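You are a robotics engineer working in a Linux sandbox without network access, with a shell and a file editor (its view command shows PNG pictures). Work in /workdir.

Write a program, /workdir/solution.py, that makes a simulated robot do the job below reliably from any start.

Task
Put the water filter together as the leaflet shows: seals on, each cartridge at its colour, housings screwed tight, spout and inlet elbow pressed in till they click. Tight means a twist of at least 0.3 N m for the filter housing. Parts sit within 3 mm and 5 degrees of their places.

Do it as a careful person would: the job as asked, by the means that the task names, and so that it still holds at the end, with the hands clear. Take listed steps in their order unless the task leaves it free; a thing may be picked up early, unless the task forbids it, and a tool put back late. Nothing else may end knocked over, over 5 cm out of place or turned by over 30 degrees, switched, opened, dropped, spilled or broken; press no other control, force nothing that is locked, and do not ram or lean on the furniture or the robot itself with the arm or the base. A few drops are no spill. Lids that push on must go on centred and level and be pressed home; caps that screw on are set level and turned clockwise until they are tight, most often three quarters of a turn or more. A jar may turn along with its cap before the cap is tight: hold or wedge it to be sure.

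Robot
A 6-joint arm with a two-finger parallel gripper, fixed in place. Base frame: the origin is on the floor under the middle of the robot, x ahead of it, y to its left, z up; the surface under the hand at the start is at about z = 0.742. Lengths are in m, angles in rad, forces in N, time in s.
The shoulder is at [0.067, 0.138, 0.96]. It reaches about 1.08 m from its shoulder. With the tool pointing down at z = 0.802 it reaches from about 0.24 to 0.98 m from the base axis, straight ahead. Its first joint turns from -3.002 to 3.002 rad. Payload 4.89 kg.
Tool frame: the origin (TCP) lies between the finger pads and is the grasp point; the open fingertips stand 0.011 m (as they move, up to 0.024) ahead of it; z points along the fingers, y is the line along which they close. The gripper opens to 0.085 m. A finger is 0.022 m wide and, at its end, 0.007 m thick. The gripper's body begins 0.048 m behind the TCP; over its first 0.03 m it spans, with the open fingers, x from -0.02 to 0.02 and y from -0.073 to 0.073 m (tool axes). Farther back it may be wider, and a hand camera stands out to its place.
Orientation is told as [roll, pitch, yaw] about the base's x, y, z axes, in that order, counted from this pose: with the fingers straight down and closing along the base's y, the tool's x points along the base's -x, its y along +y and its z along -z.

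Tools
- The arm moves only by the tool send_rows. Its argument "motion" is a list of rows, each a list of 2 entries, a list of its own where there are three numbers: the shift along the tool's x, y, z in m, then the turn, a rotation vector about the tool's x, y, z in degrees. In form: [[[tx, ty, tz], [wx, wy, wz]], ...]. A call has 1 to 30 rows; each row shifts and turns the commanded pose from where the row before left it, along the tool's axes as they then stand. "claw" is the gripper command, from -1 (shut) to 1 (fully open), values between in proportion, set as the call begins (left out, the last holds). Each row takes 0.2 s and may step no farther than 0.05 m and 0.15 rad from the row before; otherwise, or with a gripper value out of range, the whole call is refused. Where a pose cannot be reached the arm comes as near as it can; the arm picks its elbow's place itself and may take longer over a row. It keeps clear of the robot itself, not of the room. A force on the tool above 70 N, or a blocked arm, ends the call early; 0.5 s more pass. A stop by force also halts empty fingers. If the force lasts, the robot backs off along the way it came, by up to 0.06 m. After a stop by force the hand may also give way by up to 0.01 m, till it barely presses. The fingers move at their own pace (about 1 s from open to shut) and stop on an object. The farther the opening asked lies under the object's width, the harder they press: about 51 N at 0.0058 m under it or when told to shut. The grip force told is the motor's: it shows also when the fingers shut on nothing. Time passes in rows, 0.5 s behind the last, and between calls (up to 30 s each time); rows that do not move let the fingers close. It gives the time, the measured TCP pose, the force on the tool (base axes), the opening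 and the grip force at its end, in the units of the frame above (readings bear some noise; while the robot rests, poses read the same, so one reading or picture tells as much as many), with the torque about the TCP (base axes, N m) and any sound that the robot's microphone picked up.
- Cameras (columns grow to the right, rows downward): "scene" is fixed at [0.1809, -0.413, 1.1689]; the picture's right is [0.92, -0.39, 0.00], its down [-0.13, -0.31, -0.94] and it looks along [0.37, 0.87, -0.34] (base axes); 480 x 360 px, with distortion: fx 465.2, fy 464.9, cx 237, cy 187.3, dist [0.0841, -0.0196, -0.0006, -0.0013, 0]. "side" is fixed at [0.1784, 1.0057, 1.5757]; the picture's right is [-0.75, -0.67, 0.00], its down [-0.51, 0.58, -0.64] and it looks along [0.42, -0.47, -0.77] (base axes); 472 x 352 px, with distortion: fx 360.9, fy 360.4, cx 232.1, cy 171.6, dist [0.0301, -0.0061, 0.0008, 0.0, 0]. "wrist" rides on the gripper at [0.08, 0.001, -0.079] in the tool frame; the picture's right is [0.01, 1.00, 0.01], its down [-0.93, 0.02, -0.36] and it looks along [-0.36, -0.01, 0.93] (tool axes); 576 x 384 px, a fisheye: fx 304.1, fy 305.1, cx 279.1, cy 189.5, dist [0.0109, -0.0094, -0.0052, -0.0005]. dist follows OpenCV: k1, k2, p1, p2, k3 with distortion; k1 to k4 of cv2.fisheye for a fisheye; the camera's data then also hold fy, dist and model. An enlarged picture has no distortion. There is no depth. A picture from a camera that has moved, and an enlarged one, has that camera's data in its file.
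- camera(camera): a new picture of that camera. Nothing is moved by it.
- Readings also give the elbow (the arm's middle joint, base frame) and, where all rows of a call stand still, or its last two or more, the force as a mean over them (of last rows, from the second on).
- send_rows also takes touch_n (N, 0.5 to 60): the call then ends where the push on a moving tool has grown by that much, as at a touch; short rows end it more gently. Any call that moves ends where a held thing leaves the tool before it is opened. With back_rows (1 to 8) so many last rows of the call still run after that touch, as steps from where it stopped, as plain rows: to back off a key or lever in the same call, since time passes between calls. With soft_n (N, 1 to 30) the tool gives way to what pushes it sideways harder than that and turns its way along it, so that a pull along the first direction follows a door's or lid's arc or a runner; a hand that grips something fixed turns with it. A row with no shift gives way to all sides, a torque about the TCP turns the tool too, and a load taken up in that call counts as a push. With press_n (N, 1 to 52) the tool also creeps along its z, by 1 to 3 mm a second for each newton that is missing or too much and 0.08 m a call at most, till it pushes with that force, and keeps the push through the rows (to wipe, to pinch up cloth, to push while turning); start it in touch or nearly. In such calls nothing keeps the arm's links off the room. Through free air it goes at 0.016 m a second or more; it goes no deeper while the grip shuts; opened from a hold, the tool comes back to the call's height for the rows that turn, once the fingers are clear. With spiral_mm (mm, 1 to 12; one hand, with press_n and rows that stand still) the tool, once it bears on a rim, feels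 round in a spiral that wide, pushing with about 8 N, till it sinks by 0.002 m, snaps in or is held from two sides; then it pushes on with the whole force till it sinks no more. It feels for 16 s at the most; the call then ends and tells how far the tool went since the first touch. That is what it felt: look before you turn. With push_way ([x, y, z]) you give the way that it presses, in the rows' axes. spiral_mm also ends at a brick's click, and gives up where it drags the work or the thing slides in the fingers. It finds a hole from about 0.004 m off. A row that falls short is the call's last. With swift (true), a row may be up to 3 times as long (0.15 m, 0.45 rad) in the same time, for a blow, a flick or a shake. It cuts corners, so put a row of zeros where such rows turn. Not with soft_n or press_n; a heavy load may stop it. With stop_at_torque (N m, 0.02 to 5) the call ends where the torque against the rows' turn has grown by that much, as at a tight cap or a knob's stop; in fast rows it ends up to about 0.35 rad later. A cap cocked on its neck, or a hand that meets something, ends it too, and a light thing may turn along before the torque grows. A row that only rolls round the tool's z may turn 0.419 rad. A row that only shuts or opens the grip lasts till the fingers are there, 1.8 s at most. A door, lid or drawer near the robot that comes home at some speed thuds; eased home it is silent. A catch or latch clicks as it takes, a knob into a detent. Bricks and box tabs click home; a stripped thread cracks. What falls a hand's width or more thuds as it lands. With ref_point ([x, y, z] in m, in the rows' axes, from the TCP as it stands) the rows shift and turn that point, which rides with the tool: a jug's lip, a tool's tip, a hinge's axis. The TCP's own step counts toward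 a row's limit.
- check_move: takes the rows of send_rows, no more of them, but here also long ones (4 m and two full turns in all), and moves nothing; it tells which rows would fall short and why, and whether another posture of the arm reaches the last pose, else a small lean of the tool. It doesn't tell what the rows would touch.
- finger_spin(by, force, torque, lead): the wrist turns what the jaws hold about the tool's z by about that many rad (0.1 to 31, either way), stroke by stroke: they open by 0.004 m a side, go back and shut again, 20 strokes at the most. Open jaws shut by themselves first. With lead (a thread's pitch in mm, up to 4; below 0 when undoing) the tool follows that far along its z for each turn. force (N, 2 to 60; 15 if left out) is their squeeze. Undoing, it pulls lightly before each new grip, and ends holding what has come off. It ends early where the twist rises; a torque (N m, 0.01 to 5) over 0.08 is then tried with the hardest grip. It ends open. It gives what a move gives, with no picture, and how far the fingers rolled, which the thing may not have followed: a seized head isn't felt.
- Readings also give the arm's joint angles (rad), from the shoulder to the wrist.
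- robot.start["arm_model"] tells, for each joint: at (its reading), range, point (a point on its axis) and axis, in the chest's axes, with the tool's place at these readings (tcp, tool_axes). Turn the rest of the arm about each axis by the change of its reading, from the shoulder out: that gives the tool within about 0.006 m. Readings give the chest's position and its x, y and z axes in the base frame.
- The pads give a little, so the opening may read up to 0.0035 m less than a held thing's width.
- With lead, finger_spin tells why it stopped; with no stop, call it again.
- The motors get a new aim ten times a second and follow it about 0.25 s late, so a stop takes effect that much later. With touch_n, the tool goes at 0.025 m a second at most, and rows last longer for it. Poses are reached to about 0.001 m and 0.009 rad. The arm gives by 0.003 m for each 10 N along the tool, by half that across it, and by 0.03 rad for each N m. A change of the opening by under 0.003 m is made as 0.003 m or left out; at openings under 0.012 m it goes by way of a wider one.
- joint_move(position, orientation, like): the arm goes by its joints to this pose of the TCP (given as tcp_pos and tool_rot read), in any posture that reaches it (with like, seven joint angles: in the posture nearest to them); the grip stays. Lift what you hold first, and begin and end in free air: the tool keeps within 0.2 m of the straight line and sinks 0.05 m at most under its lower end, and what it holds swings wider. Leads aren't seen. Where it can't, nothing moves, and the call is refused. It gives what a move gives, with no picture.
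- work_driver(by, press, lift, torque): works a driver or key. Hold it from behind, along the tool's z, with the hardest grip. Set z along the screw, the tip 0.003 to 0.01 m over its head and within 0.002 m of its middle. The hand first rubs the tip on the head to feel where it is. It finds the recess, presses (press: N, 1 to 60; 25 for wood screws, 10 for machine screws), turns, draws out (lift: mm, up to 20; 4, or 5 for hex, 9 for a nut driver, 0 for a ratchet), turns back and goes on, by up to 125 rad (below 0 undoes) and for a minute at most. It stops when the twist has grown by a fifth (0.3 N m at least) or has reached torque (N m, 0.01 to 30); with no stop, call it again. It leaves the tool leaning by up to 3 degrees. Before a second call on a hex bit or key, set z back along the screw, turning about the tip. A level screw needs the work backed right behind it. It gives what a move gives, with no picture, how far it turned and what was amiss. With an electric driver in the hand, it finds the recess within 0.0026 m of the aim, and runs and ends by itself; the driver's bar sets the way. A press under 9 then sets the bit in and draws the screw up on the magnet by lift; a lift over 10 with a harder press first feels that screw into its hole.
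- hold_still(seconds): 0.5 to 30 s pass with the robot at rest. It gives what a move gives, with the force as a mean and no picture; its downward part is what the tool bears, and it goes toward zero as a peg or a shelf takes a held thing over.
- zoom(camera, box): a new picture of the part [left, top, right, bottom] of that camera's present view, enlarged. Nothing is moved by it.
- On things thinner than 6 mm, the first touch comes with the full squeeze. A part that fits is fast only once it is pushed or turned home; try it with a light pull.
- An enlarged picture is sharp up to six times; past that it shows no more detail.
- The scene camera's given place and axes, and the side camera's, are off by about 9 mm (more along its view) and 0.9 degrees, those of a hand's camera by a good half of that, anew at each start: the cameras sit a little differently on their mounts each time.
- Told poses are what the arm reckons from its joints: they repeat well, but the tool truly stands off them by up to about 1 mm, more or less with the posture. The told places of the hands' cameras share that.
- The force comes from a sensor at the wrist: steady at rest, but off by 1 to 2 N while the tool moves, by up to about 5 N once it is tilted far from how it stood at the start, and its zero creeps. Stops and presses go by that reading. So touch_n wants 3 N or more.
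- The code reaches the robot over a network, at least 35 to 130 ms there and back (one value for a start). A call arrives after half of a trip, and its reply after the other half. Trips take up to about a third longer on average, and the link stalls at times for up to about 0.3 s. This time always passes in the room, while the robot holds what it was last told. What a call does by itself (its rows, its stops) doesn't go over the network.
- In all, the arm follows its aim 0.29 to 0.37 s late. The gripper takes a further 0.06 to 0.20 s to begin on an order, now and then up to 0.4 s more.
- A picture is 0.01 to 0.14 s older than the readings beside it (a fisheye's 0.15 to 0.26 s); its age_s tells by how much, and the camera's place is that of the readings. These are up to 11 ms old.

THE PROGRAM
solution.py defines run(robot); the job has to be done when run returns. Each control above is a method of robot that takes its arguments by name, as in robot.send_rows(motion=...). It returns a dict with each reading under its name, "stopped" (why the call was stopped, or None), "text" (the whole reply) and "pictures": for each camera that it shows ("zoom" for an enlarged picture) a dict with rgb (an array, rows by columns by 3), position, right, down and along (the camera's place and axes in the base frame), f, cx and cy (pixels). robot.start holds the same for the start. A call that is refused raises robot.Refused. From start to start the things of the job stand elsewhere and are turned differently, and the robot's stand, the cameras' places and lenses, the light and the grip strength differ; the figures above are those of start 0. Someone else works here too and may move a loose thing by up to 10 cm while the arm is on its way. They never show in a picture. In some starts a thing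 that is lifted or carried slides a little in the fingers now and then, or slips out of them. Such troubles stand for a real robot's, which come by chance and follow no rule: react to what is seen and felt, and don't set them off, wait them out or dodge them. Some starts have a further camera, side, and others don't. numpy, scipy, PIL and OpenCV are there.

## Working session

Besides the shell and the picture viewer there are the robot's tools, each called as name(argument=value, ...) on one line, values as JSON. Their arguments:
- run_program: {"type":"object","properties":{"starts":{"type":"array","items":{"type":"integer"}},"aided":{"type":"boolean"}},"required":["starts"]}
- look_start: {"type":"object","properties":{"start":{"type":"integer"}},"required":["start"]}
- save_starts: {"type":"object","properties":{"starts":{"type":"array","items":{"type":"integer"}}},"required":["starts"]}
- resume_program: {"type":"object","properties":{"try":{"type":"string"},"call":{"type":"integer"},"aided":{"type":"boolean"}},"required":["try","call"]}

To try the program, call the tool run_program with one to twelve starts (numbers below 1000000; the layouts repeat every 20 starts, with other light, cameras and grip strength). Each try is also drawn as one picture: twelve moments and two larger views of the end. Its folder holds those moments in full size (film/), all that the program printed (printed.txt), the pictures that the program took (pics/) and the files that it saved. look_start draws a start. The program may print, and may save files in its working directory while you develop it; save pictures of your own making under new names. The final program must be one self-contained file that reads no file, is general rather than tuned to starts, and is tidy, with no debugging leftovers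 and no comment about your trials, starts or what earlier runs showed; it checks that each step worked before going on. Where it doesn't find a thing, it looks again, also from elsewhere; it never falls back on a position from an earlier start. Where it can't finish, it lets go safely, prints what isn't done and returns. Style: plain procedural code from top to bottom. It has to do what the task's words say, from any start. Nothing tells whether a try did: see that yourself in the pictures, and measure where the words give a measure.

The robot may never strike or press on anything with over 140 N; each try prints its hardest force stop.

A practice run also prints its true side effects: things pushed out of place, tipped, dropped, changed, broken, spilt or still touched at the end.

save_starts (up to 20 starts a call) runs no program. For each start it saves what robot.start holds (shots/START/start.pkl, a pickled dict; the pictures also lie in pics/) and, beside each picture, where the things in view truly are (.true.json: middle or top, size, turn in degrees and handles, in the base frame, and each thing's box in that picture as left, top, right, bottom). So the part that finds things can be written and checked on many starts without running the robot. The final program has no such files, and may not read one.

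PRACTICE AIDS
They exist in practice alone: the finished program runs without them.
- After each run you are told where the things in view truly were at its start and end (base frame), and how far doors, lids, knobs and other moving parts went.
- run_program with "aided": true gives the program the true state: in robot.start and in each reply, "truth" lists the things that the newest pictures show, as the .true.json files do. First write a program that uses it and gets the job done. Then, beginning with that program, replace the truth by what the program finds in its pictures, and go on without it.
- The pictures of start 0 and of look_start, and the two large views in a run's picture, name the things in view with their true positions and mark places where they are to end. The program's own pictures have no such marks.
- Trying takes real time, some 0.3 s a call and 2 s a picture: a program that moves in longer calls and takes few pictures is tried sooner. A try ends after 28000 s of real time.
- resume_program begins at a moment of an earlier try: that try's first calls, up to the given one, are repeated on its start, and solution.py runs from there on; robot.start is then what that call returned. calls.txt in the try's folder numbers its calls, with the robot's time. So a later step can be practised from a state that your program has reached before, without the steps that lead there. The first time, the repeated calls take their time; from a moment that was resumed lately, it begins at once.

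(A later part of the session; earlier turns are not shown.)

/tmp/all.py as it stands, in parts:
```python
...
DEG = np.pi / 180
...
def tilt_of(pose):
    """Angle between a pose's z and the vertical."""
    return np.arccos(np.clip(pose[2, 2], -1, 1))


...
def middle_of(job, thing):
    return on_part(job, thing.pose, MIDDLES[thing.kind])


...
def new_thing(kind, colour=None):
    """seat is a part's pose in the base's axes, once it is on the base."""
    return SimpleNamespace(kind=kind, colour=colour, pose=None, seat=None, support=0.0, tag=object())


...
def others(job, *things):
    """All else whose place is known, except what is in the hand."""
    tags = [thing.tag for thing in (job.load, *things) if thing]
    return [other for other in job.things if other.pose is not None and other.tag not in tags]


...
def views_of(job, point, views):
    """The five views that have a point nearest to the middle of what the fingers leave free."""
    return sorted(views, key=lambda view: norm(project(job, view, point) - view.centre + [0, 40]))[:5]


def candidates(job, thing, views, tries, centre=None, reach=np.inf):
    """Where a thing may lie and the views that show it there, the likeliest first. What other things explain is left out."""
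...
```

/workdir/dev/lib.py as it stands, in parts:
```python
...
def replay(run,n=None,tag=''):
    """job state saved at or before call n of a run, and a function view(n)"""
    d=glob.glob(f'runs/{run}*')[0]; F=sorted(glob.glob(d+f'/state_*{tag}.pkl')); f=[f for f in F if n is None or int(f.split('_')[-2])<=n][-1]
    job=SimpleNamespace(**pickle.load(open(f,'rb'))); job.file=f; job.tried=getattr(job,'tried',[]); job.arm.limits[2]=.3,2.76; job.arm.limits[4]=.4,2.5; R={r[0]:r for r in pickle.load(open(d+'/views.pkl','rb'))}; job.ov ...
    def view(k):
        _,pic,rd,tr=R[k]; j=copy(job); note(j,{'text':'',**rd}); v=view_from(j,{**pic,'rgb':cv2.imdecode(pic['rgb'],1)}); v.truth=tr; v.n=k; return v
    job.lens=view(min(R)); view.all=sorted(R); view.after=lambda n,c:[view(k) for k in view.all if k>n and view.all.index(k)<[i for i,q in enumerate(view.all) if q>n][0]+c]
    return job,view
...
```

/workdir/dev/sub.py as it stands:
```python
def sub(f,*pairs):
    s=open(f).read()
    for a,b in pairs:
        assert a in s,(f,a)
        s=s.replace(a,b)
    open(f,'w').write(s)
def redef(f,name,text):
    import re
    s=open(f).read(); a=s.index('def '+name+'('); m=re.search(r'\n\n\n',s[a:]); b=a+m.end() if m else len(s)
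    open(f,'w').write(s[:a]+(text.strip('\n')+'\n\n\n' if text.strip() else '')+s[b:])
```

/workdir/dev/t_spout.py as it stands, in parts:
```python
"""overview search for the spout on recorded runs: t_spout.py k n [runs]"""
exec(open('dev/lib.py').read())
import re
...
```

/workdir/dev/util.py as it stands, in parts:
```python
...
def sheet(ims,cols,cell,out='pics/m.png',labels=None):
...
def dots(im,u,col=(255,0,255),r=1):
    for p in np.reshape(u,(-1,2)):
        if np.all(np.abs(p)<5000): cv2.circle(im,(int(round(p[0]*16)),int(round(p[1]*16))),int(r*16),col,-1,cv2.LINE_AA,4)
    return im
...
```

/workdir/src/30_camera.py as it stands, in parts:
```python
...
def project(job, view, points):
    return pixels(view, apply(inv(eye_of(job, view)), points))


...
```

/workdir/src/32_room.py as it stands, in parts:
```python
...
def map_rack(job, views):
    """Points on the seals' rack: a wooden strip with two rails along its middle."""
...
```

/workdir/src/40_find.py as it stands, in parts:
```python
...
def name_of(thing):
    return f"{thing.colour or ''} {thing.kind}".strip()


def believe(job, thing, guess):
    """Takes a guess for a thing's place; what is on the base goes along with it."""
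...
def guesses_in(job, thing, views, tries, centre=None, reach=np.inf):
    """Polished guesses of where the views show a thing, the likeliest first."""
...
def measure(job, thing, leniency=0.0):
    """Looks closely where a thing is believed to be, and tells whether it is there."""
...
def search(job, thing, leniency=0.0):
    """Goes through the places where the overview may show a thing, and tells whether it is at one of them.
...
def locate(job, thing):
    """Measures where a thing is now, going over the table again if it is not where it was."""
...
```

run_program(starts=[269,250,264,231,232,234,236,240,241,247])

```text
start 269: the program ran to its end; ended at 1845 s after 1099 calls; force stops 0; side effects: none; picture: runs/041_start269/film.png
truly, at the start (base frame, m): filter base middle [0.551, -0.282, 0.772], turned -12.0 degrees; housing seal middle [0.753, -0.475, 0.759], turned -139.0 degrees; white filter cartridge middle [0.904, -0.18, 0.792], turned 97.0 degrees; housing seal middle [0.698, -0.522, 0.759], turned -139.0 degrees; blue filter cartridge middle [0.924, -0.379, 0.792], turned 80.0 degrees; housing seal middle [0.643, -0.569, 0.758], turned -139.0 degrees; black filter cartridge middle [0.793, -0.13, 0.792], turned 57.0 degrees; filter housing middle [0.34, -0.396, 0.77], turned 123.0 degrees; filter housing middle [0.223, -0.566, 0.77], turned 101.0 degrees; filter housing middle [0.386, -0.649, 0.77], turned -63.0 degrees; filter spout middle [0.575, -0.601, 0.765], turned 107.0 degrees; inlet elbow middle [0.912, -0.45, 0.765], turned -2.0 degrees
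truly, at the end (base frame, m): filter base middle [0.551, -0.282, 0.772], turned -12.0 degrees; housing seal middle [0.551, -0.283, 0.782], turned -143.0 degrees; white filter cartridge middle [0.463, -0.263, 0.83], turned 90.0 degrees; housing seal middle [0.463, -0.264, 0.782], turned -165.0 degrees; blue filter cartridge middle [0.551, -0.282, 0.83], turned 79.0 degrees; housing seal middle [0.639, -0.302, 0.782], turned -146.0 degrees; black filter cartridge middle [0.64, -0.301, 0.831], turned 58.0 degrees; filter housing middle [0.551, -0.282, 0.84], turned -62.0 degrees; filter housing middle [0.463, -0.262, 0.84], turned -20.0 degrees; filter housing middle [0.639, -0.301, 0.84], turned 162.0 degrees; filter spout middle [0.702, -0.34, 0.86], turned -12.0 degrees; inlet elbow middle [0.387, -0.246, 0.808], turned -12.0 degrees; seal holder middle [0.698, -0.522, 0.749], turned -139.0 degrees; spout holder middle [0.54, -0.605, 0.758], turned -150.0 degrees; leaflet middle [0.771, -0.721, 0.875], turned -149.0 degrees; elbow holder middle [0.881, -0.45, 0.758], turned -102.0 degrees
Mishap with the elbow: stopped in row 17: the held thing left the tool
Mishap with the elbow: the hand met something on its way
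The water filter is assembled.
t 1845 real 3758 cpu 314 mishaps at [751, 892]

start 250: the program ran to its end; ended at 1307 s after 806 calls; force stops 0; side effects: none; picture: runs/041_start250/film.png
truly, at the start (base frame, m): 
truly, at the end (base frame, m): 
The water filter is assembled.
t 1306 real 2856 cpu 135 mishaps at []

start 264: the program ran to its end; ended at 1317 s after 789 calls; force stops 0; side effects: none; picture: runs/041_start264/film.png
truly, at the start (base frame, m): filter base middle [0.669, 0.186, 0.765], turned 106.0 degrees; housing seal middle [0.856, 0.239, 0.756], turned -92.0 degrees; white filter cartridge middle [0.641, 0.51, 0.784], turned 5.0 degrees; housing seal middle [0.853, 0.169, 0.756], turned -92.0 degrees; blue filter cartridge middle [0.762, 0.289, 0.784], turned 175.0 degrees; housing seal middle [0.85, 0.098, 0.756], turned -92.0 degrees; black filter cartridge middle [0.611, 0.432, 0.784], turned -103.0 degrees; filter housing middle [0.517, -0.07, 0.764], turned 172.0 degrees; filter housing middle [0.879, 0.379, 0.764], turned 9.0 degrees; filter housing middle [0.826, -0.169, 0.764], turned -26.0 degrees; filter spout middle [0.838, -0.047, 0.754], turned -95.0 degrees; inlet elbow middle [0.596, -0.178, 0.759], turned 31.0 degrees; elbow holder middle [0.605, -0.217, 0.753], turned -47.0 degrees
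truly, at the end (base frame, m): filter base middle [0.67, 0.185, 0.765], turned 106.0 degrees; housing seal middle [0.67, 0.184, 0.774], turned -82.0 degrees; white filter cartridge middle [0.693, 0.105, 0.819], turned 5.0 degrees; housing seal middle [0.692, 0.104, 0.774], turned -76.0 degrees; blue filter cartridge middle [0.67, 0.185, 0.819], turned 180.0 degrees; housing seal middle [0.648, 0.264, 0.774], turned -104.0 degrees; black filter cartridge middle [0.648, 0.265, 0.819], turned -109.0 degrees; filter housing middle [0.692, 0.105, 0.828], turned -5.0 degrees; filter housing middle [0.647, 0.265, 0.828], turned -170.0 degrees; filter housing middle [0.67, 0.185, 0.828], turned 78.0 degrees; filter spout middle [0.652, 0.332, 0.846], turned 105.0 degrees; inlet elbow middle [0.711, 0.036, 0.799], turned 104.0 degrees; seal holder middle [0.853, 0.167, 0.746], turned -92.0 degrees
The water filter is assembled.
t 1317 real 2847 cpu 168 mishaps at []

start 231: the program ran to its end; ended at 1652 s after 1047 calls; force stops 0; side effects: none; picture: runs/041_start231/film.png
truly, at the start (base frame, m): filter base middle [0.436, -0.059, 0.77], turned -169.0 degrees; housing seal middle [0.733, -0.012, 0.761], turned -95.0 degrees; white filter cartridge middle [0.443, 0.119, 0.789], turned -22.0 degrees; housing seal middle [0.727, -0.081, 0.761], turned -95.0 degrees; blue filter cartridge middle [0.698, 0.25, 0.789], turned -103.0 degrees; housing seal middle [0.721, -0.15, 0.761], turned -95.0 degrees; black filter cartridge middle [0.595, 0.21, 0.789], turned -107.0 degrees; filter housing middle [0.493, -0.197, 0.769], turned 2.0 degrees; filter housing middle [0.537, -0.46, 0.769], turned 28.0 degrees; filter housing middle [0.604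, -0.32, 0.793], turned -113.0 degrees; filter spout middle [0.717, -0.34, 0.756], turned -86.0 degrees; inlet elbow middle [0.673, 0.064, 0.75], turned 95.0 degrees
truly, at the end (base frame, m): filter base middle [0.435, -0.057, 0.77], turned -169.0 degrees; housing seal middle [0.355, -0.073, 0.779], turned -94.0 degrees; white filter cartridge middle [0.516, -0.041, 0.823], turned -25.0 degrees; housing seal middle [0.435, -0.058, 0.779], turned -93.0 degrees; blue filter cartridge middle [0.436, -0.057, 0.823], turned -107.0 degrees; housing seal middle [0.515, -0.041, 0.779], turned -75.0 degrees; black filter cartridge middle [0.355, -0.073, 0.823], turned -112.0 degrees; filter housing middle [0.516, -0.041, 0.832], turned -107.0 degrees; filter housing middle [0.435, -0.057, 0.832], turned -38.0 degrees; filter housing middle [0.355, -0.073, 0.832], turned -17.0 degrees; filter spout middle [0.289, -0.064, 0.85], turned -168.0 degrees; inlet elbow middle [0.585, -0.027, 0.803], turned -168.0 degrees
Mishap with the seal: stopped in row 6: the held thing left the tool
The water filter is assembled.
t 1652 real 3134 cpu 199 mishaps at [150]

start 232: the program ran to its end; ended at 1428 s after 874 calls; force stops 0; side effects: none; picture: runs/041_start232/film.png
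truly, at the start (base frame, m): filter base middle [0.492, 0.266, 0.771], turned -110.0 degrees; housing seal middle [0.715, 0.378, 0.762], turned -74.0 degrees; white filter cartridge middle [0.464, 0.544, 0.788], turned -67.0 degrees; housing seal middle [0.737, 0.304, 0.762], turned -74.0 degrees; blue filter cartridge middle [0.549, 0.504, 0.788], turned 13.0 degrees; housing seal middle [0.759, 0.23, 0.762], turned -74.0 degrees; black filter cartridge middle [0.48, 0.626, 0.788], turned -25.0 degrees; filter housing middle [0.509, 0.041, 0.769], turned -47.0 degrees; filter housing middle [0.645, -0.164, 0.769], turned 1.0 degrees; filter housing middle [0.568, -0.063, 0.769], turned -125.0 degrees; filter spout middle [0.745, 0.081, 0.752], turned -49.0 degrees; inlet elbow middle [0.757, 0.481, 0.76], turned 121.0 degrees
truly, at the end (base frame, m): filter base middle [0.491, 0.265, 0.771], turned -111.0 degrees; housing seal middle [0.49, 0.264, 0.779], turned -80.0 degrees; white filter cartridge middle [0.518, 0.338, 0.821], turned -61.0 degrees; housing seal middle [0.463, 0.191, 0.779], turned -69.0 degrees; blue filter cartridge middle [0.491, 0.265, 0.821], turned 13.0 degrees; housing seal middle [0.519, 0.338, 0.779], turned -73.0 degrees; black filter cartridge middle [0.463, 0.192, 0.822], turned -25.0 degrees; filter housing middle [0.518, 0.338, 0.83], turned 140.0 degrees; filter housing middle [0.491, 0.265, 0.83], turned 123.0 degrees; filter housing middle [0.463, 0.191, 0.83], turned 24.0 degrees; filter spout middle [0.422, 0.143, 0.847], turned -112.0 degrees; inlet elbow middle [0.542, 0.402, 0.802], turned -111.0 degrees
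The water filter is assembled.
t 1428 real 2959 cpu 183 mishaps at []

start 234: the program ran to its end; ended at 1550 s after 947 calls; force stops 0; side effects: none; picture: runs/041_start234/film.png
truly, at the start (base frame, m): filter base middle [0.682, -0.08, 0.772], turned -121.0 degrees; housing seal middle [0.896, -0.059, 0.761], turned -105.0 degrees; white filter cartridge middle [0.805, 0.251, 0.79], turned 130.0 degrees; housing seal middle [0.877, -0.132, 0.761], turned -105.0 degrees; blue filter cartridge middle [0.612, 0.129, 0.79], turned -116.0 degrees; housing seal middle [0.858, -0.205, 0.761], turned -105.0 degrees; black filter cartridge middle [0.793, 0.187, 0.79], turned 155.0 degrees; filter housing middle [0.441, -0.352, 0.77], turned -141.0 degrees; filter housing middle [0.539, -0.415, 0.77], turned 54.0 degrees; filter housing middle [0.678, -0.359, 0.77], turned -166.0 degrees; filter spout middle [0.771, -0.319, 0.759], turned 178.0 degrees; inlet elbow middle [0.83, 0.061, 0.757], turned 143.0 degrees; spout holder middle [0.818, -0.361, 0.759], turned -122.0 degrees
truly, at the end (base frame, m): filter base middle [0.682, -0.079, 0.772], turned -121.0 degrees; housing seal middle [0.682, -0.08, 0.781], turned -97.0 degrees; white filter cartridge middle [0.725, -0.009, 0.825], turned 125.0 degrees; housing seal middle [0.725, -0.008, 0.781], turned -87.0 degrees; blue filter cartridge middle [0.683, -0.079, 0.825], turned -118.0 degrees; housing seal middle [0.64, -0.151, 0.781], turned -83.0 degrees; black filter cartridge middle [0.641, -0.15, 0.825], turned 147.0 degrees; filter housing middle [0.64, -0.15, 0.834], turned 0.0 degrees; filter housing middle [0.724, -0.009, 0.834], turned 69.0 degrees; filter housing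 middle [0.682, -0.079, 0.834], turned 169.0 degrees; filter spout middle [0.589, -0.192, 0.852], turned -122.0 degrees; inlet elbow middle [0.761, 0.053, 0.805], turned -121.0 degrees; spout holder middle [0.818, -0.361, 0.759], turned -122.0 degrees; seal holder middle [0.877, -0.132, 0.751], turned -105.0 degrees; leaflet middle [1.015, -0.275, 0.873], turned -98.0 degrees
The water filter is assembled.
t 1550 real 3223 cpu 244 mishaps at []

start 236: the program ran to its end; ended at 2183 s after 1498 calls; force stops 0; side effects: none; picture: runs/041_start236/film.png
truly, at the start (base frame, m): filter base middle [0.586, 0.013, 0.77], turned 116.0 degrees; housing seal middle [0.883, 0.035, 0.758], turned -103.0 degrees; white filter cartridge middle [0.801, 0.155, 0.79], turned -121.0 degrees; housing seal middle [0.866, -0.044, 0.758], turned -103.0 degrees; blue filter cartridge middle [0.893, 0.318, 0.79], turned -141.0 degrees; housing seal middle [0.849, -0.122, 0.758], turned -103.0 degrees; black filter cartridge middle [0.793, 0.286, 0.79], turned -146.0 degrees; filter housing middle [0.576, -0.239, 0.768], turned -95.0 degrees; filter housing middle [0.489, -0.297, 0.768], turned 123.0 degrees; filter housing middle [0.666, -0.354, 0.768], turned -159.0 degrees; filter spout middle [0.849, -0.231, 0.758], turned 160.0 degrees; inlet elbow middle [0.972, 0.132, 0.763], turned -162.0 degrees
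truly, at the end (base frame, m): filter base middle [0.586, 0.013, 0.77], turned 116.0 degrees; housing seal middle [0.547, 0.092, 0.779], turned -105.0 degrees; white filter cartridge middle [0.624, -0.067, 0.827], turned -115.0 degrees; housing seal middle [0.625, -0.068, 0.779], turned -73.0 degrees; blue filter cartridge middle [0.587, 0.012, 0.828], turned -137.0 degrees; housing seal middle [0.586, 0.013, 0.779], turned -84.0 degrees; black filter cartridge middle [0.548, 0.092, 0.827], turned -146.0 degrees; filter housing middle [0.766, -0.736, 0.768], turned -95.0 degrees; filter housing middle [0.489, -0.297, 0.768], turned 123.0 degrees; filter housing middle [0.624, -0.067, 0.837], turned -14.0 degrees; filter spout middle [0.847, -0.232, 0.758], turned 162.0 degrees; inlet elbow middle [0.972, 0.132, 0.763], turned -162.0 degrees; spout holder middle [0.829, -0.267, 0.756], turned -98.0 degrees; seal holder middle [0.866, -0.044, 0.748], turned -103.0 degrees; leaflet middle [1.079, -0.134, 0.872], turned -99.0 degrees
Mishap with the housing: stopped in row 8: the held thing left the tool
Mishap with the housing: stopped in row 12: the held thing left the tool
Mishap with the housing: the housing is nowhere to be seen
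Mishap with the housing: the housing is nowhere to be seen
Mishap with the housing: the housing is nowhere to be seen
Mishap with the housing: the housing is nowhere to be seen
Stopped: the housing could not be fitted. Not done: housing, housing, elbow, spout.
t 2183 real 3124 cpu 582 mishaps at [460, 624, 841, 1040, 1247, 1446, 1496]

start 240: the program ran to its end; ended at 1756 s after 1103 calls; force stops 0; side effects: none; picture: runs/041_start240/film.png
truly, at the start (base frame, m): filter base middle [0.572, 0.523, 0.771], turned -95.0 degrees; housing seal middle [0.716, 0.6, 0.76], turned -86.0 degrees; white filter cartridge middle [0.424, 0.643, 0.79], turned 133.0 degrees; housing seal middle [0.722, 0.526, 0.76], turned -86.0 degrees; blue filter cartridge middle [0.656, 0.789, 0.79], turned 106.0 degrees; housing seal middle [0.727, 0.453, 0.76], turned -86.0 degrees; black filter cartridge middle [0.444, 0.793, 0.79], turned -148.0 degrees; filter housing middle [0.531, 0.224, 0.77], turned -73.0 degrees; filter housing middle [0.721, 0.164, 0.77], turned 101.0 degrees; filter housing middle [0.776, 0.35, 0.77], turned 17.0 degrees; filter spout middle [0.566, 0.072, 0.76], turned -130.0 degrees; inlet elbow middle [0.813, 0.679, 0.751], turned 125.0 degrees; spout holder middle [0.587, 0.068, 0.758], turned 96.0 degrees; seal holder middle [0.722, 0.526, 0.75], turned -86.0 degrees
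truly, at the end (base frame, m): filter base middle [0.572, 0.522, 0.771], turned -95.0 degrees; housing seal middle [0.563, 0.438, 0.781], turned -94.0 degrees; white filter cartridge middle [0.579, 0.607, 0.826], turned 139.0 degrees; housing seal middle [0.573, 0.522, 0.781], turned -66.0 degrees; blue filter cartridge middle [0.572, 0.523, 0.826], turned 102.0 degrees; housing seal middle [0.58, 0.607, 0.781], turned -100.0 degrees; black filter cartridge middle [0.564, 0.438, 0.826], turned -153.0 degrees; filter housing middle [0.564, 0.438, 0.836], turned 41.0 degrees; filter housing middle [0.572, 0.522, 0.836], turned 143.0 degrees; filter housing middle [0.579, 0.607, 0.836], turned 86.0 degrees; filter spout middle [0.536, 0.375, 0.854], turned -95.0 degrees; inlet elbow middle [0.586, 0.68, 0.806], turned -96.0 degrees; spout holder middle [0.587, 0.068, 0.758], turned 96.0 degrees; seal holder middle [0.722, 0.526, 0.75], turned -86.0 degrees
Mishap with the housing: stopped in row 5: the held thing left the tool
Mishap with the housing: the housing is not where it was
Mishap with the elbow: stopped in row 12: the held thing left the tool
The water filter is assembled.
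t 1756 real 3947 cpu 267 mishaps at [487, 687, 943]

start 241: the program ran to its end; ended at 1827 s after 1143 calls; force stops 0; side effects: none; picture: runs/041_start241/film.png
truly, at the start (base frame, m): filter base middle [0.55, 0.134, 0.779], turned 115.0 degrees; housing seal middle [0.772, 0.199, 0.768], turned -80.0 degrees; white filter cartridge middle [0.386, 0.309, 0.799], turned -109.0 degrees; housing seal middle [0.785, 0.123, 0.768], turned -80.0 degrees; blue filter cartridge middle [0.672, 0.516, 0.799], turned -133.0 degrees; housing seal middle [0.798, 0.048, 0.768], turned -80.0 degrees; black filter cartridge middle [0.549, -0.085, 0.799], turned 100.0 degrees; filter housing middle [0.581, 0.401, 0.803], turned -78.0 degrees; filter housing middle [0.597, -0.222, 0.777], turned -55.0 degrees; filter housing middle [0.755, -0.179, 0.777], turned -10.0 degrees; filter spout middle [0.778, -0.073, 0.842], turned -83.0 degrees; inlet elbow middle [0.762, 0.302, 0.757], turned 30.0 degrees
truly, at the end (base frame, m): filter base middle [0.551, 0.134, 0.779], turned 115.0 degrees; housing seal middle [0.588, 0.053, 0.788], turned -69.0 degrees; white filter cartridge middle [0.588, 0.053, 0.836], turned -113.0 degrees; housing seal middle [0.55, 0.133, 0.788], turned -73.0 degrees; blue filter cartridge middle [0.551, 0.135, 0.836], turned -131.0 degrees; housing seal middle [0.515, 0.215, 0.788], turned -35.0 degrees; black filter cartridge middle [0.514, 0.215, 0.837], turned 106.0 degrees; filter housing middle [0.551, 0.134, 0.846], turned 54.0 degrees; filter housing middle [0.513, 0.215, 0.846], turned 179.0 degrees; filter housing middle [0.588, 0.054, 0.846], turned 100.0 degrees; filter spout middle [0.507, 0.286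, 0.865], turned 114.0 degrees; inlet elbow middle [0.62, -0.016, 0.814], turned 115.0 degrees; elbow holder middle [0.84, 0.33, 0.765], turned -98.0 degrees; seal holder middle [0.786, 0.121, 0.757], turned -80.0 degrees
The water filter is assembled.
t 1827 real 3750 cpu 349 mishaps at []

start 247: the program ran to its end; ended at 1338 s after 820 calls; force stops 0; side effects: none; picture: runs/041_start247/film.png
truly, at the start (base frame, m): filter base middle [0.329, -0.528, 0.765], turned -119.0 degrees; housing seal middle [0.487, -0.801, 0.757], turned -172.0 degrees; white filter cartridge middle [0.693, -0.651, 0.783], turned -51.0 degrees; housing seal middle [0.407, -0.813, 0.757], turned -172.0 degrees; blue filter cartridge middle [0.606, -0.589, 0.783], turned 6.0 degrees; housing seal middle [0.326, -0.824, 0.757], turned -172.0 degrees; black filter cartridge middle [0.555, -0.496, 0.783], turned 20.0 degrees; filter housing middle [0.142, -0.624, 0.764], turned -92.0 degrees; filter housing middle [0.005, -0.5, 0.764], turned 149.0 degrees; filter housing middle [0.086, -0.784, 0.764], turned 146.0 degrees; filter spout middle [0.226, -0.821, 0.755], turned -17.0 degrees; inlet elbow middle [0.52, -0.669, 0.746], turned 47.0 degrees
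truly, at the end (base frame, m): filter base middle [0.329, -0.528, 0.765], turned -119.0 degrees; housing seal middle [0.329, -0.527, 0.774], turned -172.0 degrees; white filter cartridge middle [0.366, -0.459, 0.816], turned -45.0 degrees; housing seal middle [0.291, -0.598, 0.774], turned -167.0 degrees; blue filter cartridge middle [0.329, -0.528, 0.816], turned 10.0 degrees; housing seal middle [0.366, -0.459, 0.774], turned -164.0 degrees; black filter cartridge middle [0.291, -0.597, 0.816], turned 19.0 degrees; filter housing middle [0.291, -0.597, 0.825], turned 14.0 degrees; filter housing middle [0.329, -0.528, 0.825], turned -73.0 degrees; filter housing middle [0.366, -0.459, 0.825], turned -73.0 degrees; filter spout middle [0.243, -0.64, 0.842], turned -118.0 degrees; inlet elbow middle [0.399, -0.399, 0.797], turned -118.0 degrees; spout holder middle [0.212, -0.793, 0.753], turned -168.0 degrees; seal holder middle [0.407, -0.817, 0.747], turned -170.0 degrees; leaflet middle [0.434, -0.988, 0.875], turned -174.0 degrees
The water filter is assembled.
t 1338 real 2917 cpu 168 mishaps at []
```

```bash
cd /workdir; awk '{n=substr($2,2)+0; if (n>=445 && n<=845) print}' runs/041_start236/log.txt | cut -c1-170; echo; head -30 runs/041_start241/log.txt | cut -c1-150;  grep -c "tour" runs/041_*/log.txt
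```

```text
 628 c445 measure housing True 0.67 (717.3 -334.0 768.5) t91 moved 1.0 
 628 c446 take housing w 56 cost 0.0 tilt 45 awk 1.2
 655 c460    ! [] stopped in row 8: the held thing left the tool
 658 c460 MISHAP stopped in row 8: the held thing left the tool ['bring', 'take', 'touch', 'slide', 'follow'] (638.6 -365.2 820.0) t135 0.0 [2.2, 1.6, 12.0]
 676 c472   base 0.87 moved 0.2 -0.0deg 
 676 c472 near
 684 c480 measure holder True 0.61 (829.1 -266.7 738.7) t1 moved 0.4 
 692 c488 measure housing True 0.75 (525.6 -216.9 767.9) t90 moved 2.2 
 701 c496 measure housing True 0.78 (518.6 -342.0 768.1) t90 moved 0.5 
 713 c508 measure spout True 0.74 (845.6 -311.4 765.8) t90 moved 0.5 
 724 c516 measure housing True 0.80 (720.2 -341.9 768.1) t90 moved 8.4 
 724 c517 take housing w 56 cost 0.6 tilt 45 awk 1.2
 744 c529   taken dz -0.0 open 55.7
 750 c534   base moved False 0.60 58 [-0.8  1.2  0. ]
 750 c534   in hand  lean 45
 773 c539   seated (0.2 -0.3 9.0) t0 [-1.4, 0.0, 0.6]
 808 c554   screw dz -3.0  -2 [2.9] 4
 827 c561   screw dz -2.7  0 [2.9] 7
 848 c567   screw dz -2.8  0 [2.9] 4
 876 c583   screw dz -0.9  0 [-1.6] -15 -15 21 30 36 39 42 42 42 41 95
 889 c594   base 0.94 moved 0.3 0.1deg 
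 903 c602   push 5 proud -0.7
 903 c602 == housing real 1904
 910 c610 measure housing True 0.77 (526.0 -217.0 768.7) t90 moved 0.9 
 910 c611 take housing w 56 cost 0.0 tilt 45 awk 1.2
 927 c620   taken dz 0.5 open 56.9
 927 c624    ! ['heard: thud'] stopped in row 12: the held thing left the tool
 930 c624 MISHAP stopped in row 12: the held thing left the tool ['bring', 'set_on_base', 'travel', 'follow'] (650.7 -196.3 1042.3) t159 0.0005 [-0.4, 0.1, -1.0]
 946 c636   base 0.96 moved 0.1 -0.2deg 
 946 c636 near
 954 c644 measure holder True 0.72 (829.6 -266.5 738.8) t1 moved 0.6 
 962 c652 measure housing True 0.78 (518.8 -342.4 767.9) t90 moved 0.5 
 975 c664 measure spout True 0.77 (845.4 -312.5 766.0) t90 moved 1.1 
 986 c672 measure housing False 0.77 (526.4 -217.3 808.6) t90 moved 0.0 
1037 c718 tour 0.5 12
1058 c726 measure housing False 0.32 (667.1 -118.3 860.6) t171 moved 0.0 
1069 c734 measure housing False 0.21 (844.5 42.9 768.2) t84 moved 0.0 
1085 c742 measure housing False 0.30 (909.0 140.4 771.0) t79 moved 0.0 
1109 c750 measure housing False 0.37 (816.6 -206.8 768.4) t91 moved 0.0 
1174 c809 tour 0.8 15
1197 c817 measure housing False 0.26 (1119.7 96.4 771.5) t94 moved 0.0 
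1210 c825 measure housing False 0.25 (912.6 177.2 769.2) t89 moved 0.0 
1232 c833 measure housing False 0.25 (912.7 177.2 769.1) t88 moved 0.0 
1248 c841 measure housing False 0.28 (822.6 -116.8 782.2) t91 moved 0.0 
1248 c841 MISHAP the housing is nowhere to be seen ['bring', 'locate'] (795.8 -260.5 976.6) t159 0.0677 [2.7, 1.1, -1.6]

  52 c55 tour 0.5 13
 104 c88 base (550.4 134.2 786.3) t0 mm 1.043 ('white', 'blue', 'black') 
 141 c96 measure holder True 0.78 (839.9 330.3 747.4) t0 moved 1.8 
 151 c104 measure holder True 0.77 (802.5 -70.3 747.7) t0 moved 1.3 
 180 c128 measure white cartridge False 0.60 (807.9 143.6 806.3) t103 moved 96.1 
 221 c152 measure white cartridge False 0.61 (807.8 143.6 806.1) t103 moved 92.0 
 233 c160 measure white cartridge False 0.29 (773.2 326.6 765.3) t73 moved 0.0 
 251 c169 measure white cartridge False 0.43 (1083.6 -103.0 771.9) t83 moved 0.0 
 261 c177 measure white cartridge False 0.46 (1070.7 -106.8 784.3) t81 moved 0.0 
 317 c228 tour 0.5 13
 331 c236 measure white cartridge False 0.37 (751.5 333.3 770.9) t91 moved 0.0 
 343 c244 measure white cartridge False 0.32 (762.7 335.3 774.5) t91 moved 0.0 
 411 c303 tour 0.8 15
 426 c311 measure white cartridge False 0.28 (784.5 237.2 765.1) t88 moved 0.0 
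 452 c327 measure white cartridge False 0.68 (787.3 151.5 810.2) t108 moved 68.4 
 468 c335 measure white cartridge False 0.44 (1171.9 -125.8 793.2) t99 moved 0.0 
 478 c343 measure white cartridge False 0.44 (1074.3 -108.3 778.5) t82 moved 0.0 
 495 c355 measure elbow False 0.26 (383.3 301.0 749.1) t5 moved 0.0 
 531 c367 measure elbow True 0.89 (756.8 329.3 758.2) t90 moved 1.6 
 544 c379 measure spout True 0.83 (802.4 -70.3 764.1) t1 moved 1.3 
 544 c379 survey [('bas', 0.97), ('hol', 0.78), ('hol', 0.77), ('sea', 0.85), ('sea', 0.8), ('sea', 0.78), ('car', 0.83), ('car', 0.85), ('car', 0.44)
 544 c379 == seal real 930
 554 c387 measure seal True 0.99 (771.9 198.7 766.4) t0 moved 3.5 
 554 c388 take seal w 7 cost 0.0 tilt 0 awk 1.1
 578 c399   taken dz 0.7 open 5.3
 583 c403   base moved False 0.99 291 [-0.   0.3 -0.1]
 585 c405   ring [-0.8  5.4] 
 588 c407   seated (0.1 -0.2 19.0) t0 [-0.5, 0.1, 0.2]
 619 c431   seal (flat)
 619 c431 == seal real 1002
runs/041_start231/log.txt:2
runs/041_start232/log.txt:1
runs/041_start234/log.txt:1
runs/041_start236/log.txt:9
runs/041_start240/log.txt:2
runs/041_start241/log.txt:4
runs/041_start247/log.txt:1
runs/041_start250/log.txt:1
runs/041_start264/log.txt:1
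runs/041_start269/log.txt:2
```

View /workdir/runs/041_start236/film.png

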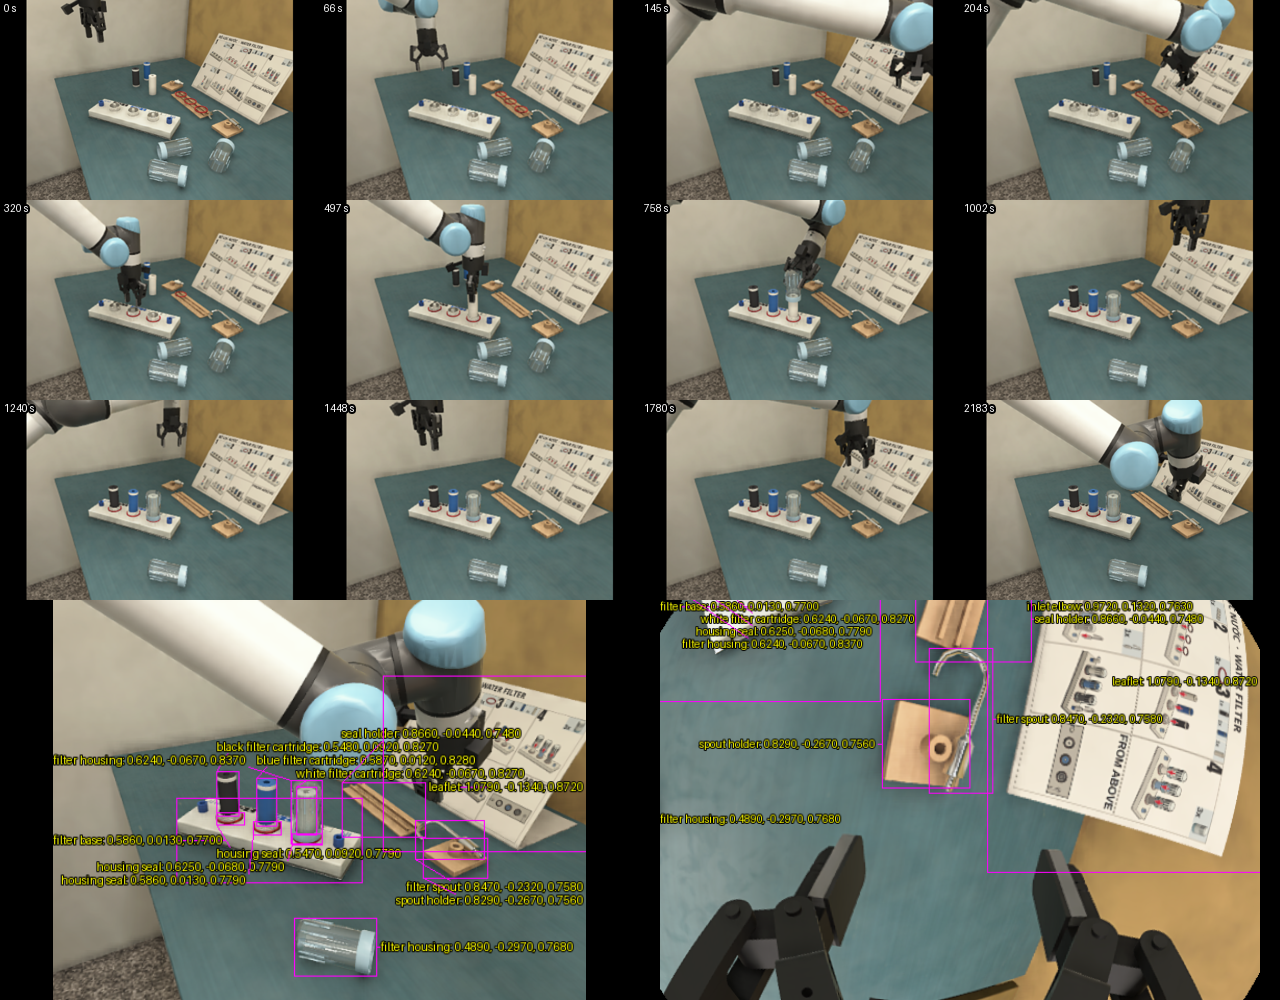

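```bash
cd /workdir; cat > /tmp/a.py <<'E'
exec(open('dev/lib.py').read())
ims=[]
for run,n,lo,hi,P,name in (('041_start236',809,750,809,[0.766,-0.736,0.768],'housing'),('041_start241',228,177,228,[0.386,0.309,0.799],'white cartridge')):
    job,view=replay(run,n,'measure'); P=np.array(P)
    V=[view(k) for k in view.all if lo<k<=hi]
    th=min([t for t in job.things if name_of(t)==name and t.seat is None],key=lambda t:t.support); th.pose=None
    print(run,'edge dist',(job.table_edges[:,2]-job.table_edges[:,:2]@P[:2]).min(),[(t.kind,np.round(middle_of(job,t),2),round(float(t.support),2)) for t in others(job) if norm(middle_of(job,t)-P)<.1])
    for g,b in candidates(job,th,V,12)[:6]: print('cand',np.round(middle_of(job,g),3),'%.0f %.2f'%(tilt_of(g.pose)/DEG,g.support))
    for v in views_of(job,P,V)[:3]:
        s=list(v.sought.values())[0]; im=np.uint8(v.rgb*(0.6+.4*s[...,1:])); dots(im,project(job,v,P[None]),(255,0,255),2); ims.append(im)
sheet(ims,3,560)
E
python /tmp/a.py; grep -A6 "== white" runs/041_start241/log.txt | cut -c1-150
```

```text
041_start236 edge dist -0.08937534862128726 []
cand [ 0.691 -0.131  0.805] 174 0.26
cand [ 0.687 -0.11   0.8  ] 163 0.18
cand [ 0.55  -0.042  0.799] 174 0.16
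cand [ 0.782 -0.234  0.8  ] 171 0.17
cand [0.87  0.088 0.775] 93 0.18
cand [0.876 0.1   0.774] 87 0.19
041_start241 edge dist 0.09421188403673703 [('elbow', array([0.38, 0.29, 0.77]), 0.26)]
cand [0.386 0.305 0.825] 7 0.44
cand [0.386 0.305 0.825] 7 0.43
cand [0.623 0.071 0.774] 96 0.72
cand [0.773 0.286 0.773] 91 0.33
cand [0.512 0.275 0.801] 33 0.26
cand [0.772 0.286 0.773] 91 0.31
 764 c537 == white cartridge real 1145
 818 c588 tour 0.5 13
 832 c596 measure white cartridge True 0.95 (386.7 308.4 747.5) t0 moved 1.5 
 832 c597 take white cartridge w 37 cost 0.0 tilt 0 awk 0.0
 852 c610   taken dz -1.1 open 35.6
 857 c614   base moved False 0.79 220 [0.6 0.2 0. ]
 857 c614   in hand  lean 1
```

View /workdir/pics/m.png

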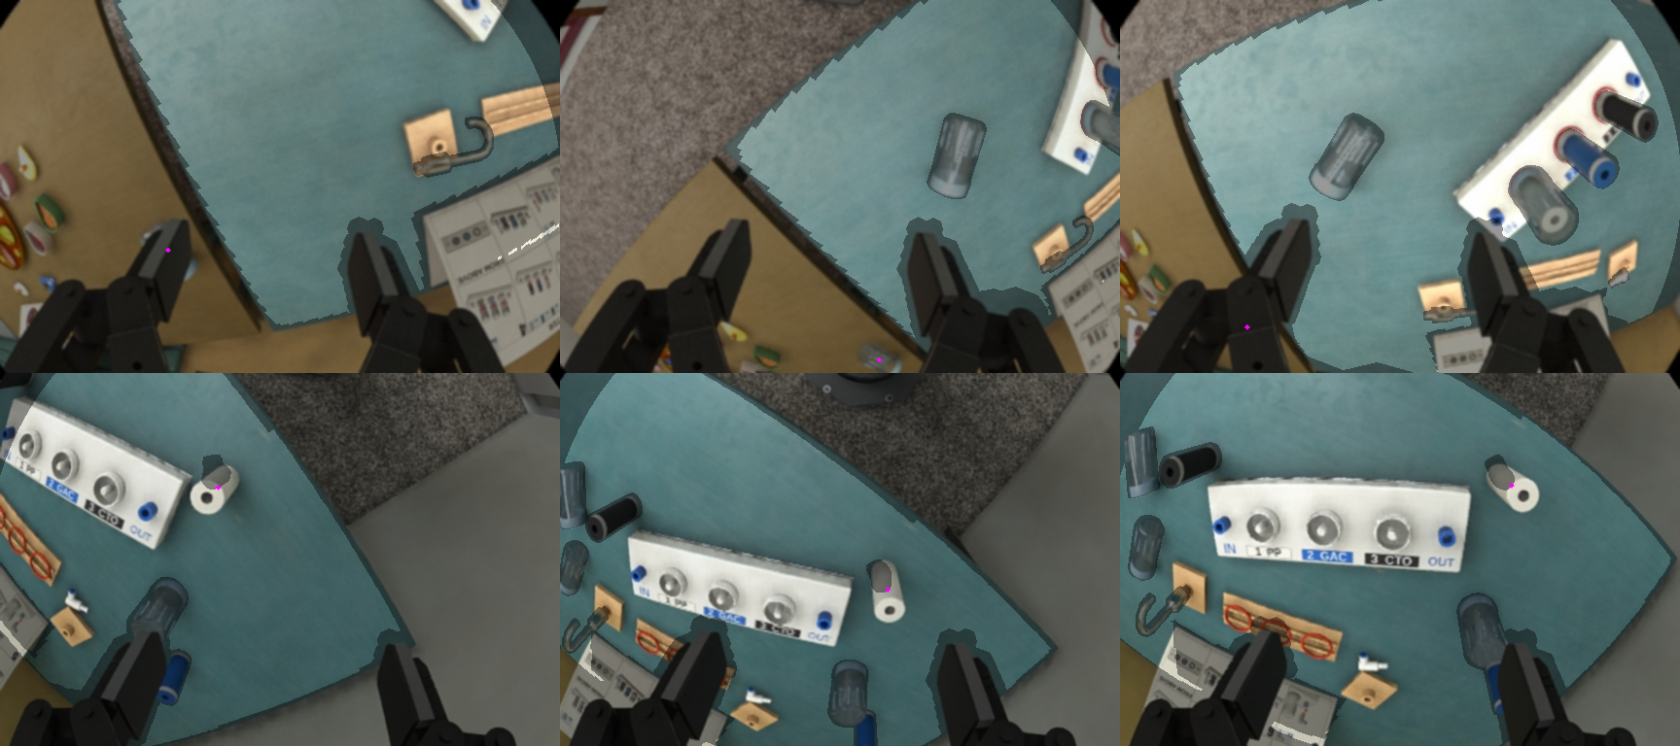

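```bash
cd /workdir; cp -r src /tmp/src_041; cat > /tmp/e.py <<'E'
exec(open('dev/sub.py').read())
redef('src/40_find.py','survey','''
def survey(job):
    """Finds the loose things in the overview, makes sure of each from close by, and looks for those that are missing."""
    for _, alike in groupby(job.things[1:], name_of):
        alike = list(alike)
        guesses = guesses_in(job, new_thing(alike[0].kind, alike[0].colour), job.overview, 6 + 2 * len(alike))
        for thing, guess in zip(alike, guesses):
            believe(job, thing, guess)
    for thing in sorted(others(job, job.base), key=lambda thing: thing.support):
        if not measure(job, thing):
            thing.pose = None
    map_rack(job, job.overview)
    for thing in job.things[1:]:
        if thing.pose is None and not search(job, thing):
            with suppress(RuntimeError):
                locate(job, thing)
''')
E
python /tmp/e.py; awk '{n=substr($2,2)+0; if (n>=735 && n<=990) print}' runs/041_start269/log.txt | cut -c1-160; echo;  awk '{n=substr($2,2)+0; if (n>=135 && n<=330) print}' runs/041_start231/log.txt | cut -c1-160; echo; grep -h "False" runs/041_start2{40,32,34,47,50,64}/log.txt | grep measure | cut -c1-120
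```

```text
1222 c738 measure elbow True 0.93 (922.2 -423.4 766.2) t90 moved 0.4 
1222 c739 aside elbow
1222 c739 take elbow w 53 cost 1.2 tilt 20 awk 0.7
1268 c749   taken dz -0.5 open 53.2
1268 c751    ! ['heard: thud'] stopped in row 17: the held thing left the tool
1272 c751 MISHAP stopped in row 17: the held thing left the tool ['bring', 'put_aside', 'set_on_table', 'travel', 'follow'] (534.4 -541.4 979.4) t164 0.0 [-0.3,
1287 c763   base 0.95 moved 0.0 -0.0deg 
1287 c763 near
1295 c771 measure holder True 0.67 (540.1 -604.8 740.2) t1 moved 0.6 
1309 c783 measure elbow False 0.93 (922.1 -424.0 805.3) t90 moved 0.0 
1368 c833 tour 0.5 13
1398 c845 measure elbow True 0.95 (429.1 -319.4 751.2) t90 moved 2.6 
1398 c846 aside elbow
1421 c855   DRAG
1433 c867 measure elbow True 0.92 (429.1 -325.0 751.1) t91 moved 5.6 
1433 c867 aside elbow
1457 c874   DRAG
1468 c886 measure elbow True 0.92 (428.3 -327.7 751.1) t91 moved 2.8 
1468 c886 aside elbow
1468 c886 take elbow w 53 cost 1.7 tilt 1 awk 5.2
1509 c892 MISHAP the hand met something on its way ['bring', 'put_aside', 'take'] (401.4 -331.1 798.0) t179 0.0605 [-2.0, 2.0, 2.3]
1526 c904   base 0.97 moved 0.2 0.1deg 
1526 c904 near
1539 c916 measure elbow True 0.89 (427.6 -327.4 751.2) t90 moved 0.7 
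1539 c917 aside elbow
1539 c917 take elbow w 53 cost 1.2 tilt 60 awk 4.6
1590 c930   taken dz 0.4 open 53.2
1611 c947 measure elbow True 0.92 (391.4 -465.6 750.9) t90 moved 1.9 
1611 c947 take elbow w 37 cost 0.0 tilt 45 awk 1.6
1628 c957   taken dz -0.5 open 37.2
1636 c963   base moved False 0.72 76 [ 0.1  0.2 -0. ]
1636 c963   in hand  lean 45
1644 c966   seated (0.4 -0.2 6.1) t0 [-2.0, 1.1, 0.5]
1656 c977   seated (-0.0 -0.0 1.5) t0 [-1.1, 1.2, 1.4]
1656 c977   turn 9.2 0.83
1670 c983   seated (0.0 0.0 0.0) t0 [-1.6, 1.9, 2.0]

 206 c139 measure seal True 0.99 (720.3 -149.7 758.9) t1 moved 3.7 
 206 c140 take seal w 6 cost 0.0 tilt 0 awk 0.7
 226 c150    ! [] stopped in row 6: the held thing left the tool
 227 c150 MISHAP stopped in row 6: the held thing left the tool ['bring', 'take', 'touch', 'slide', 'follow'] (744.9 -150.9 815.3) t180 0.0044 [-0.1, 0.1, 0.1]
 257 c166   base 0.92 moved 0.2 -0.1deg 
 257 c166 near
 266 c174 measure holder True 0.81 (712.9 -261.7 740.3) t1 moved 0.6 
 276 c182 measure seal True 0.97 (726.2 -80.7 758.8) t0 moved 3.4 
 284 c190 measure seal True 0.96 (732.3 -11.6 758.4) t0 moved 4.4 
 296 c202 measure elbow True 0.92 (648.0 70.4 750.7) t90 moved 0.6 
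 303 c210 measure housing True 0.68 (603.1 -320.1 741.9) t1 moved 0.3 
 318 c222 measure spout True 0.73 (761.5 -399.0 750.2) t86 moved 0.7 
 332 c230 measure seal False 0.99 (332.9 -344.4 743.6) t0 moved 0.0 
 379 c276 tour 0.5 12
 393 c284 measure seal True 0.99 (720.8 -152.5 758.7) t0 moved 4.3 
 393 c285 take seal w 6 cost 0.0 tilt 0 awk 1.2
 414 c296   taken dz 0.5 open 5.2
 420 c300   base moved False 0.97 341 [ 0.4 -0.4 -0.1]
 421 c302   ring [0.5 5.5] 
 424 c304   seated (-0.2 -0.1 17.8) t0 [-0.4, 0.4, 0.8]

 768 c536 measure housing False 0.45 (571.6 616.3 742.4) t7 moved 153.6 
```

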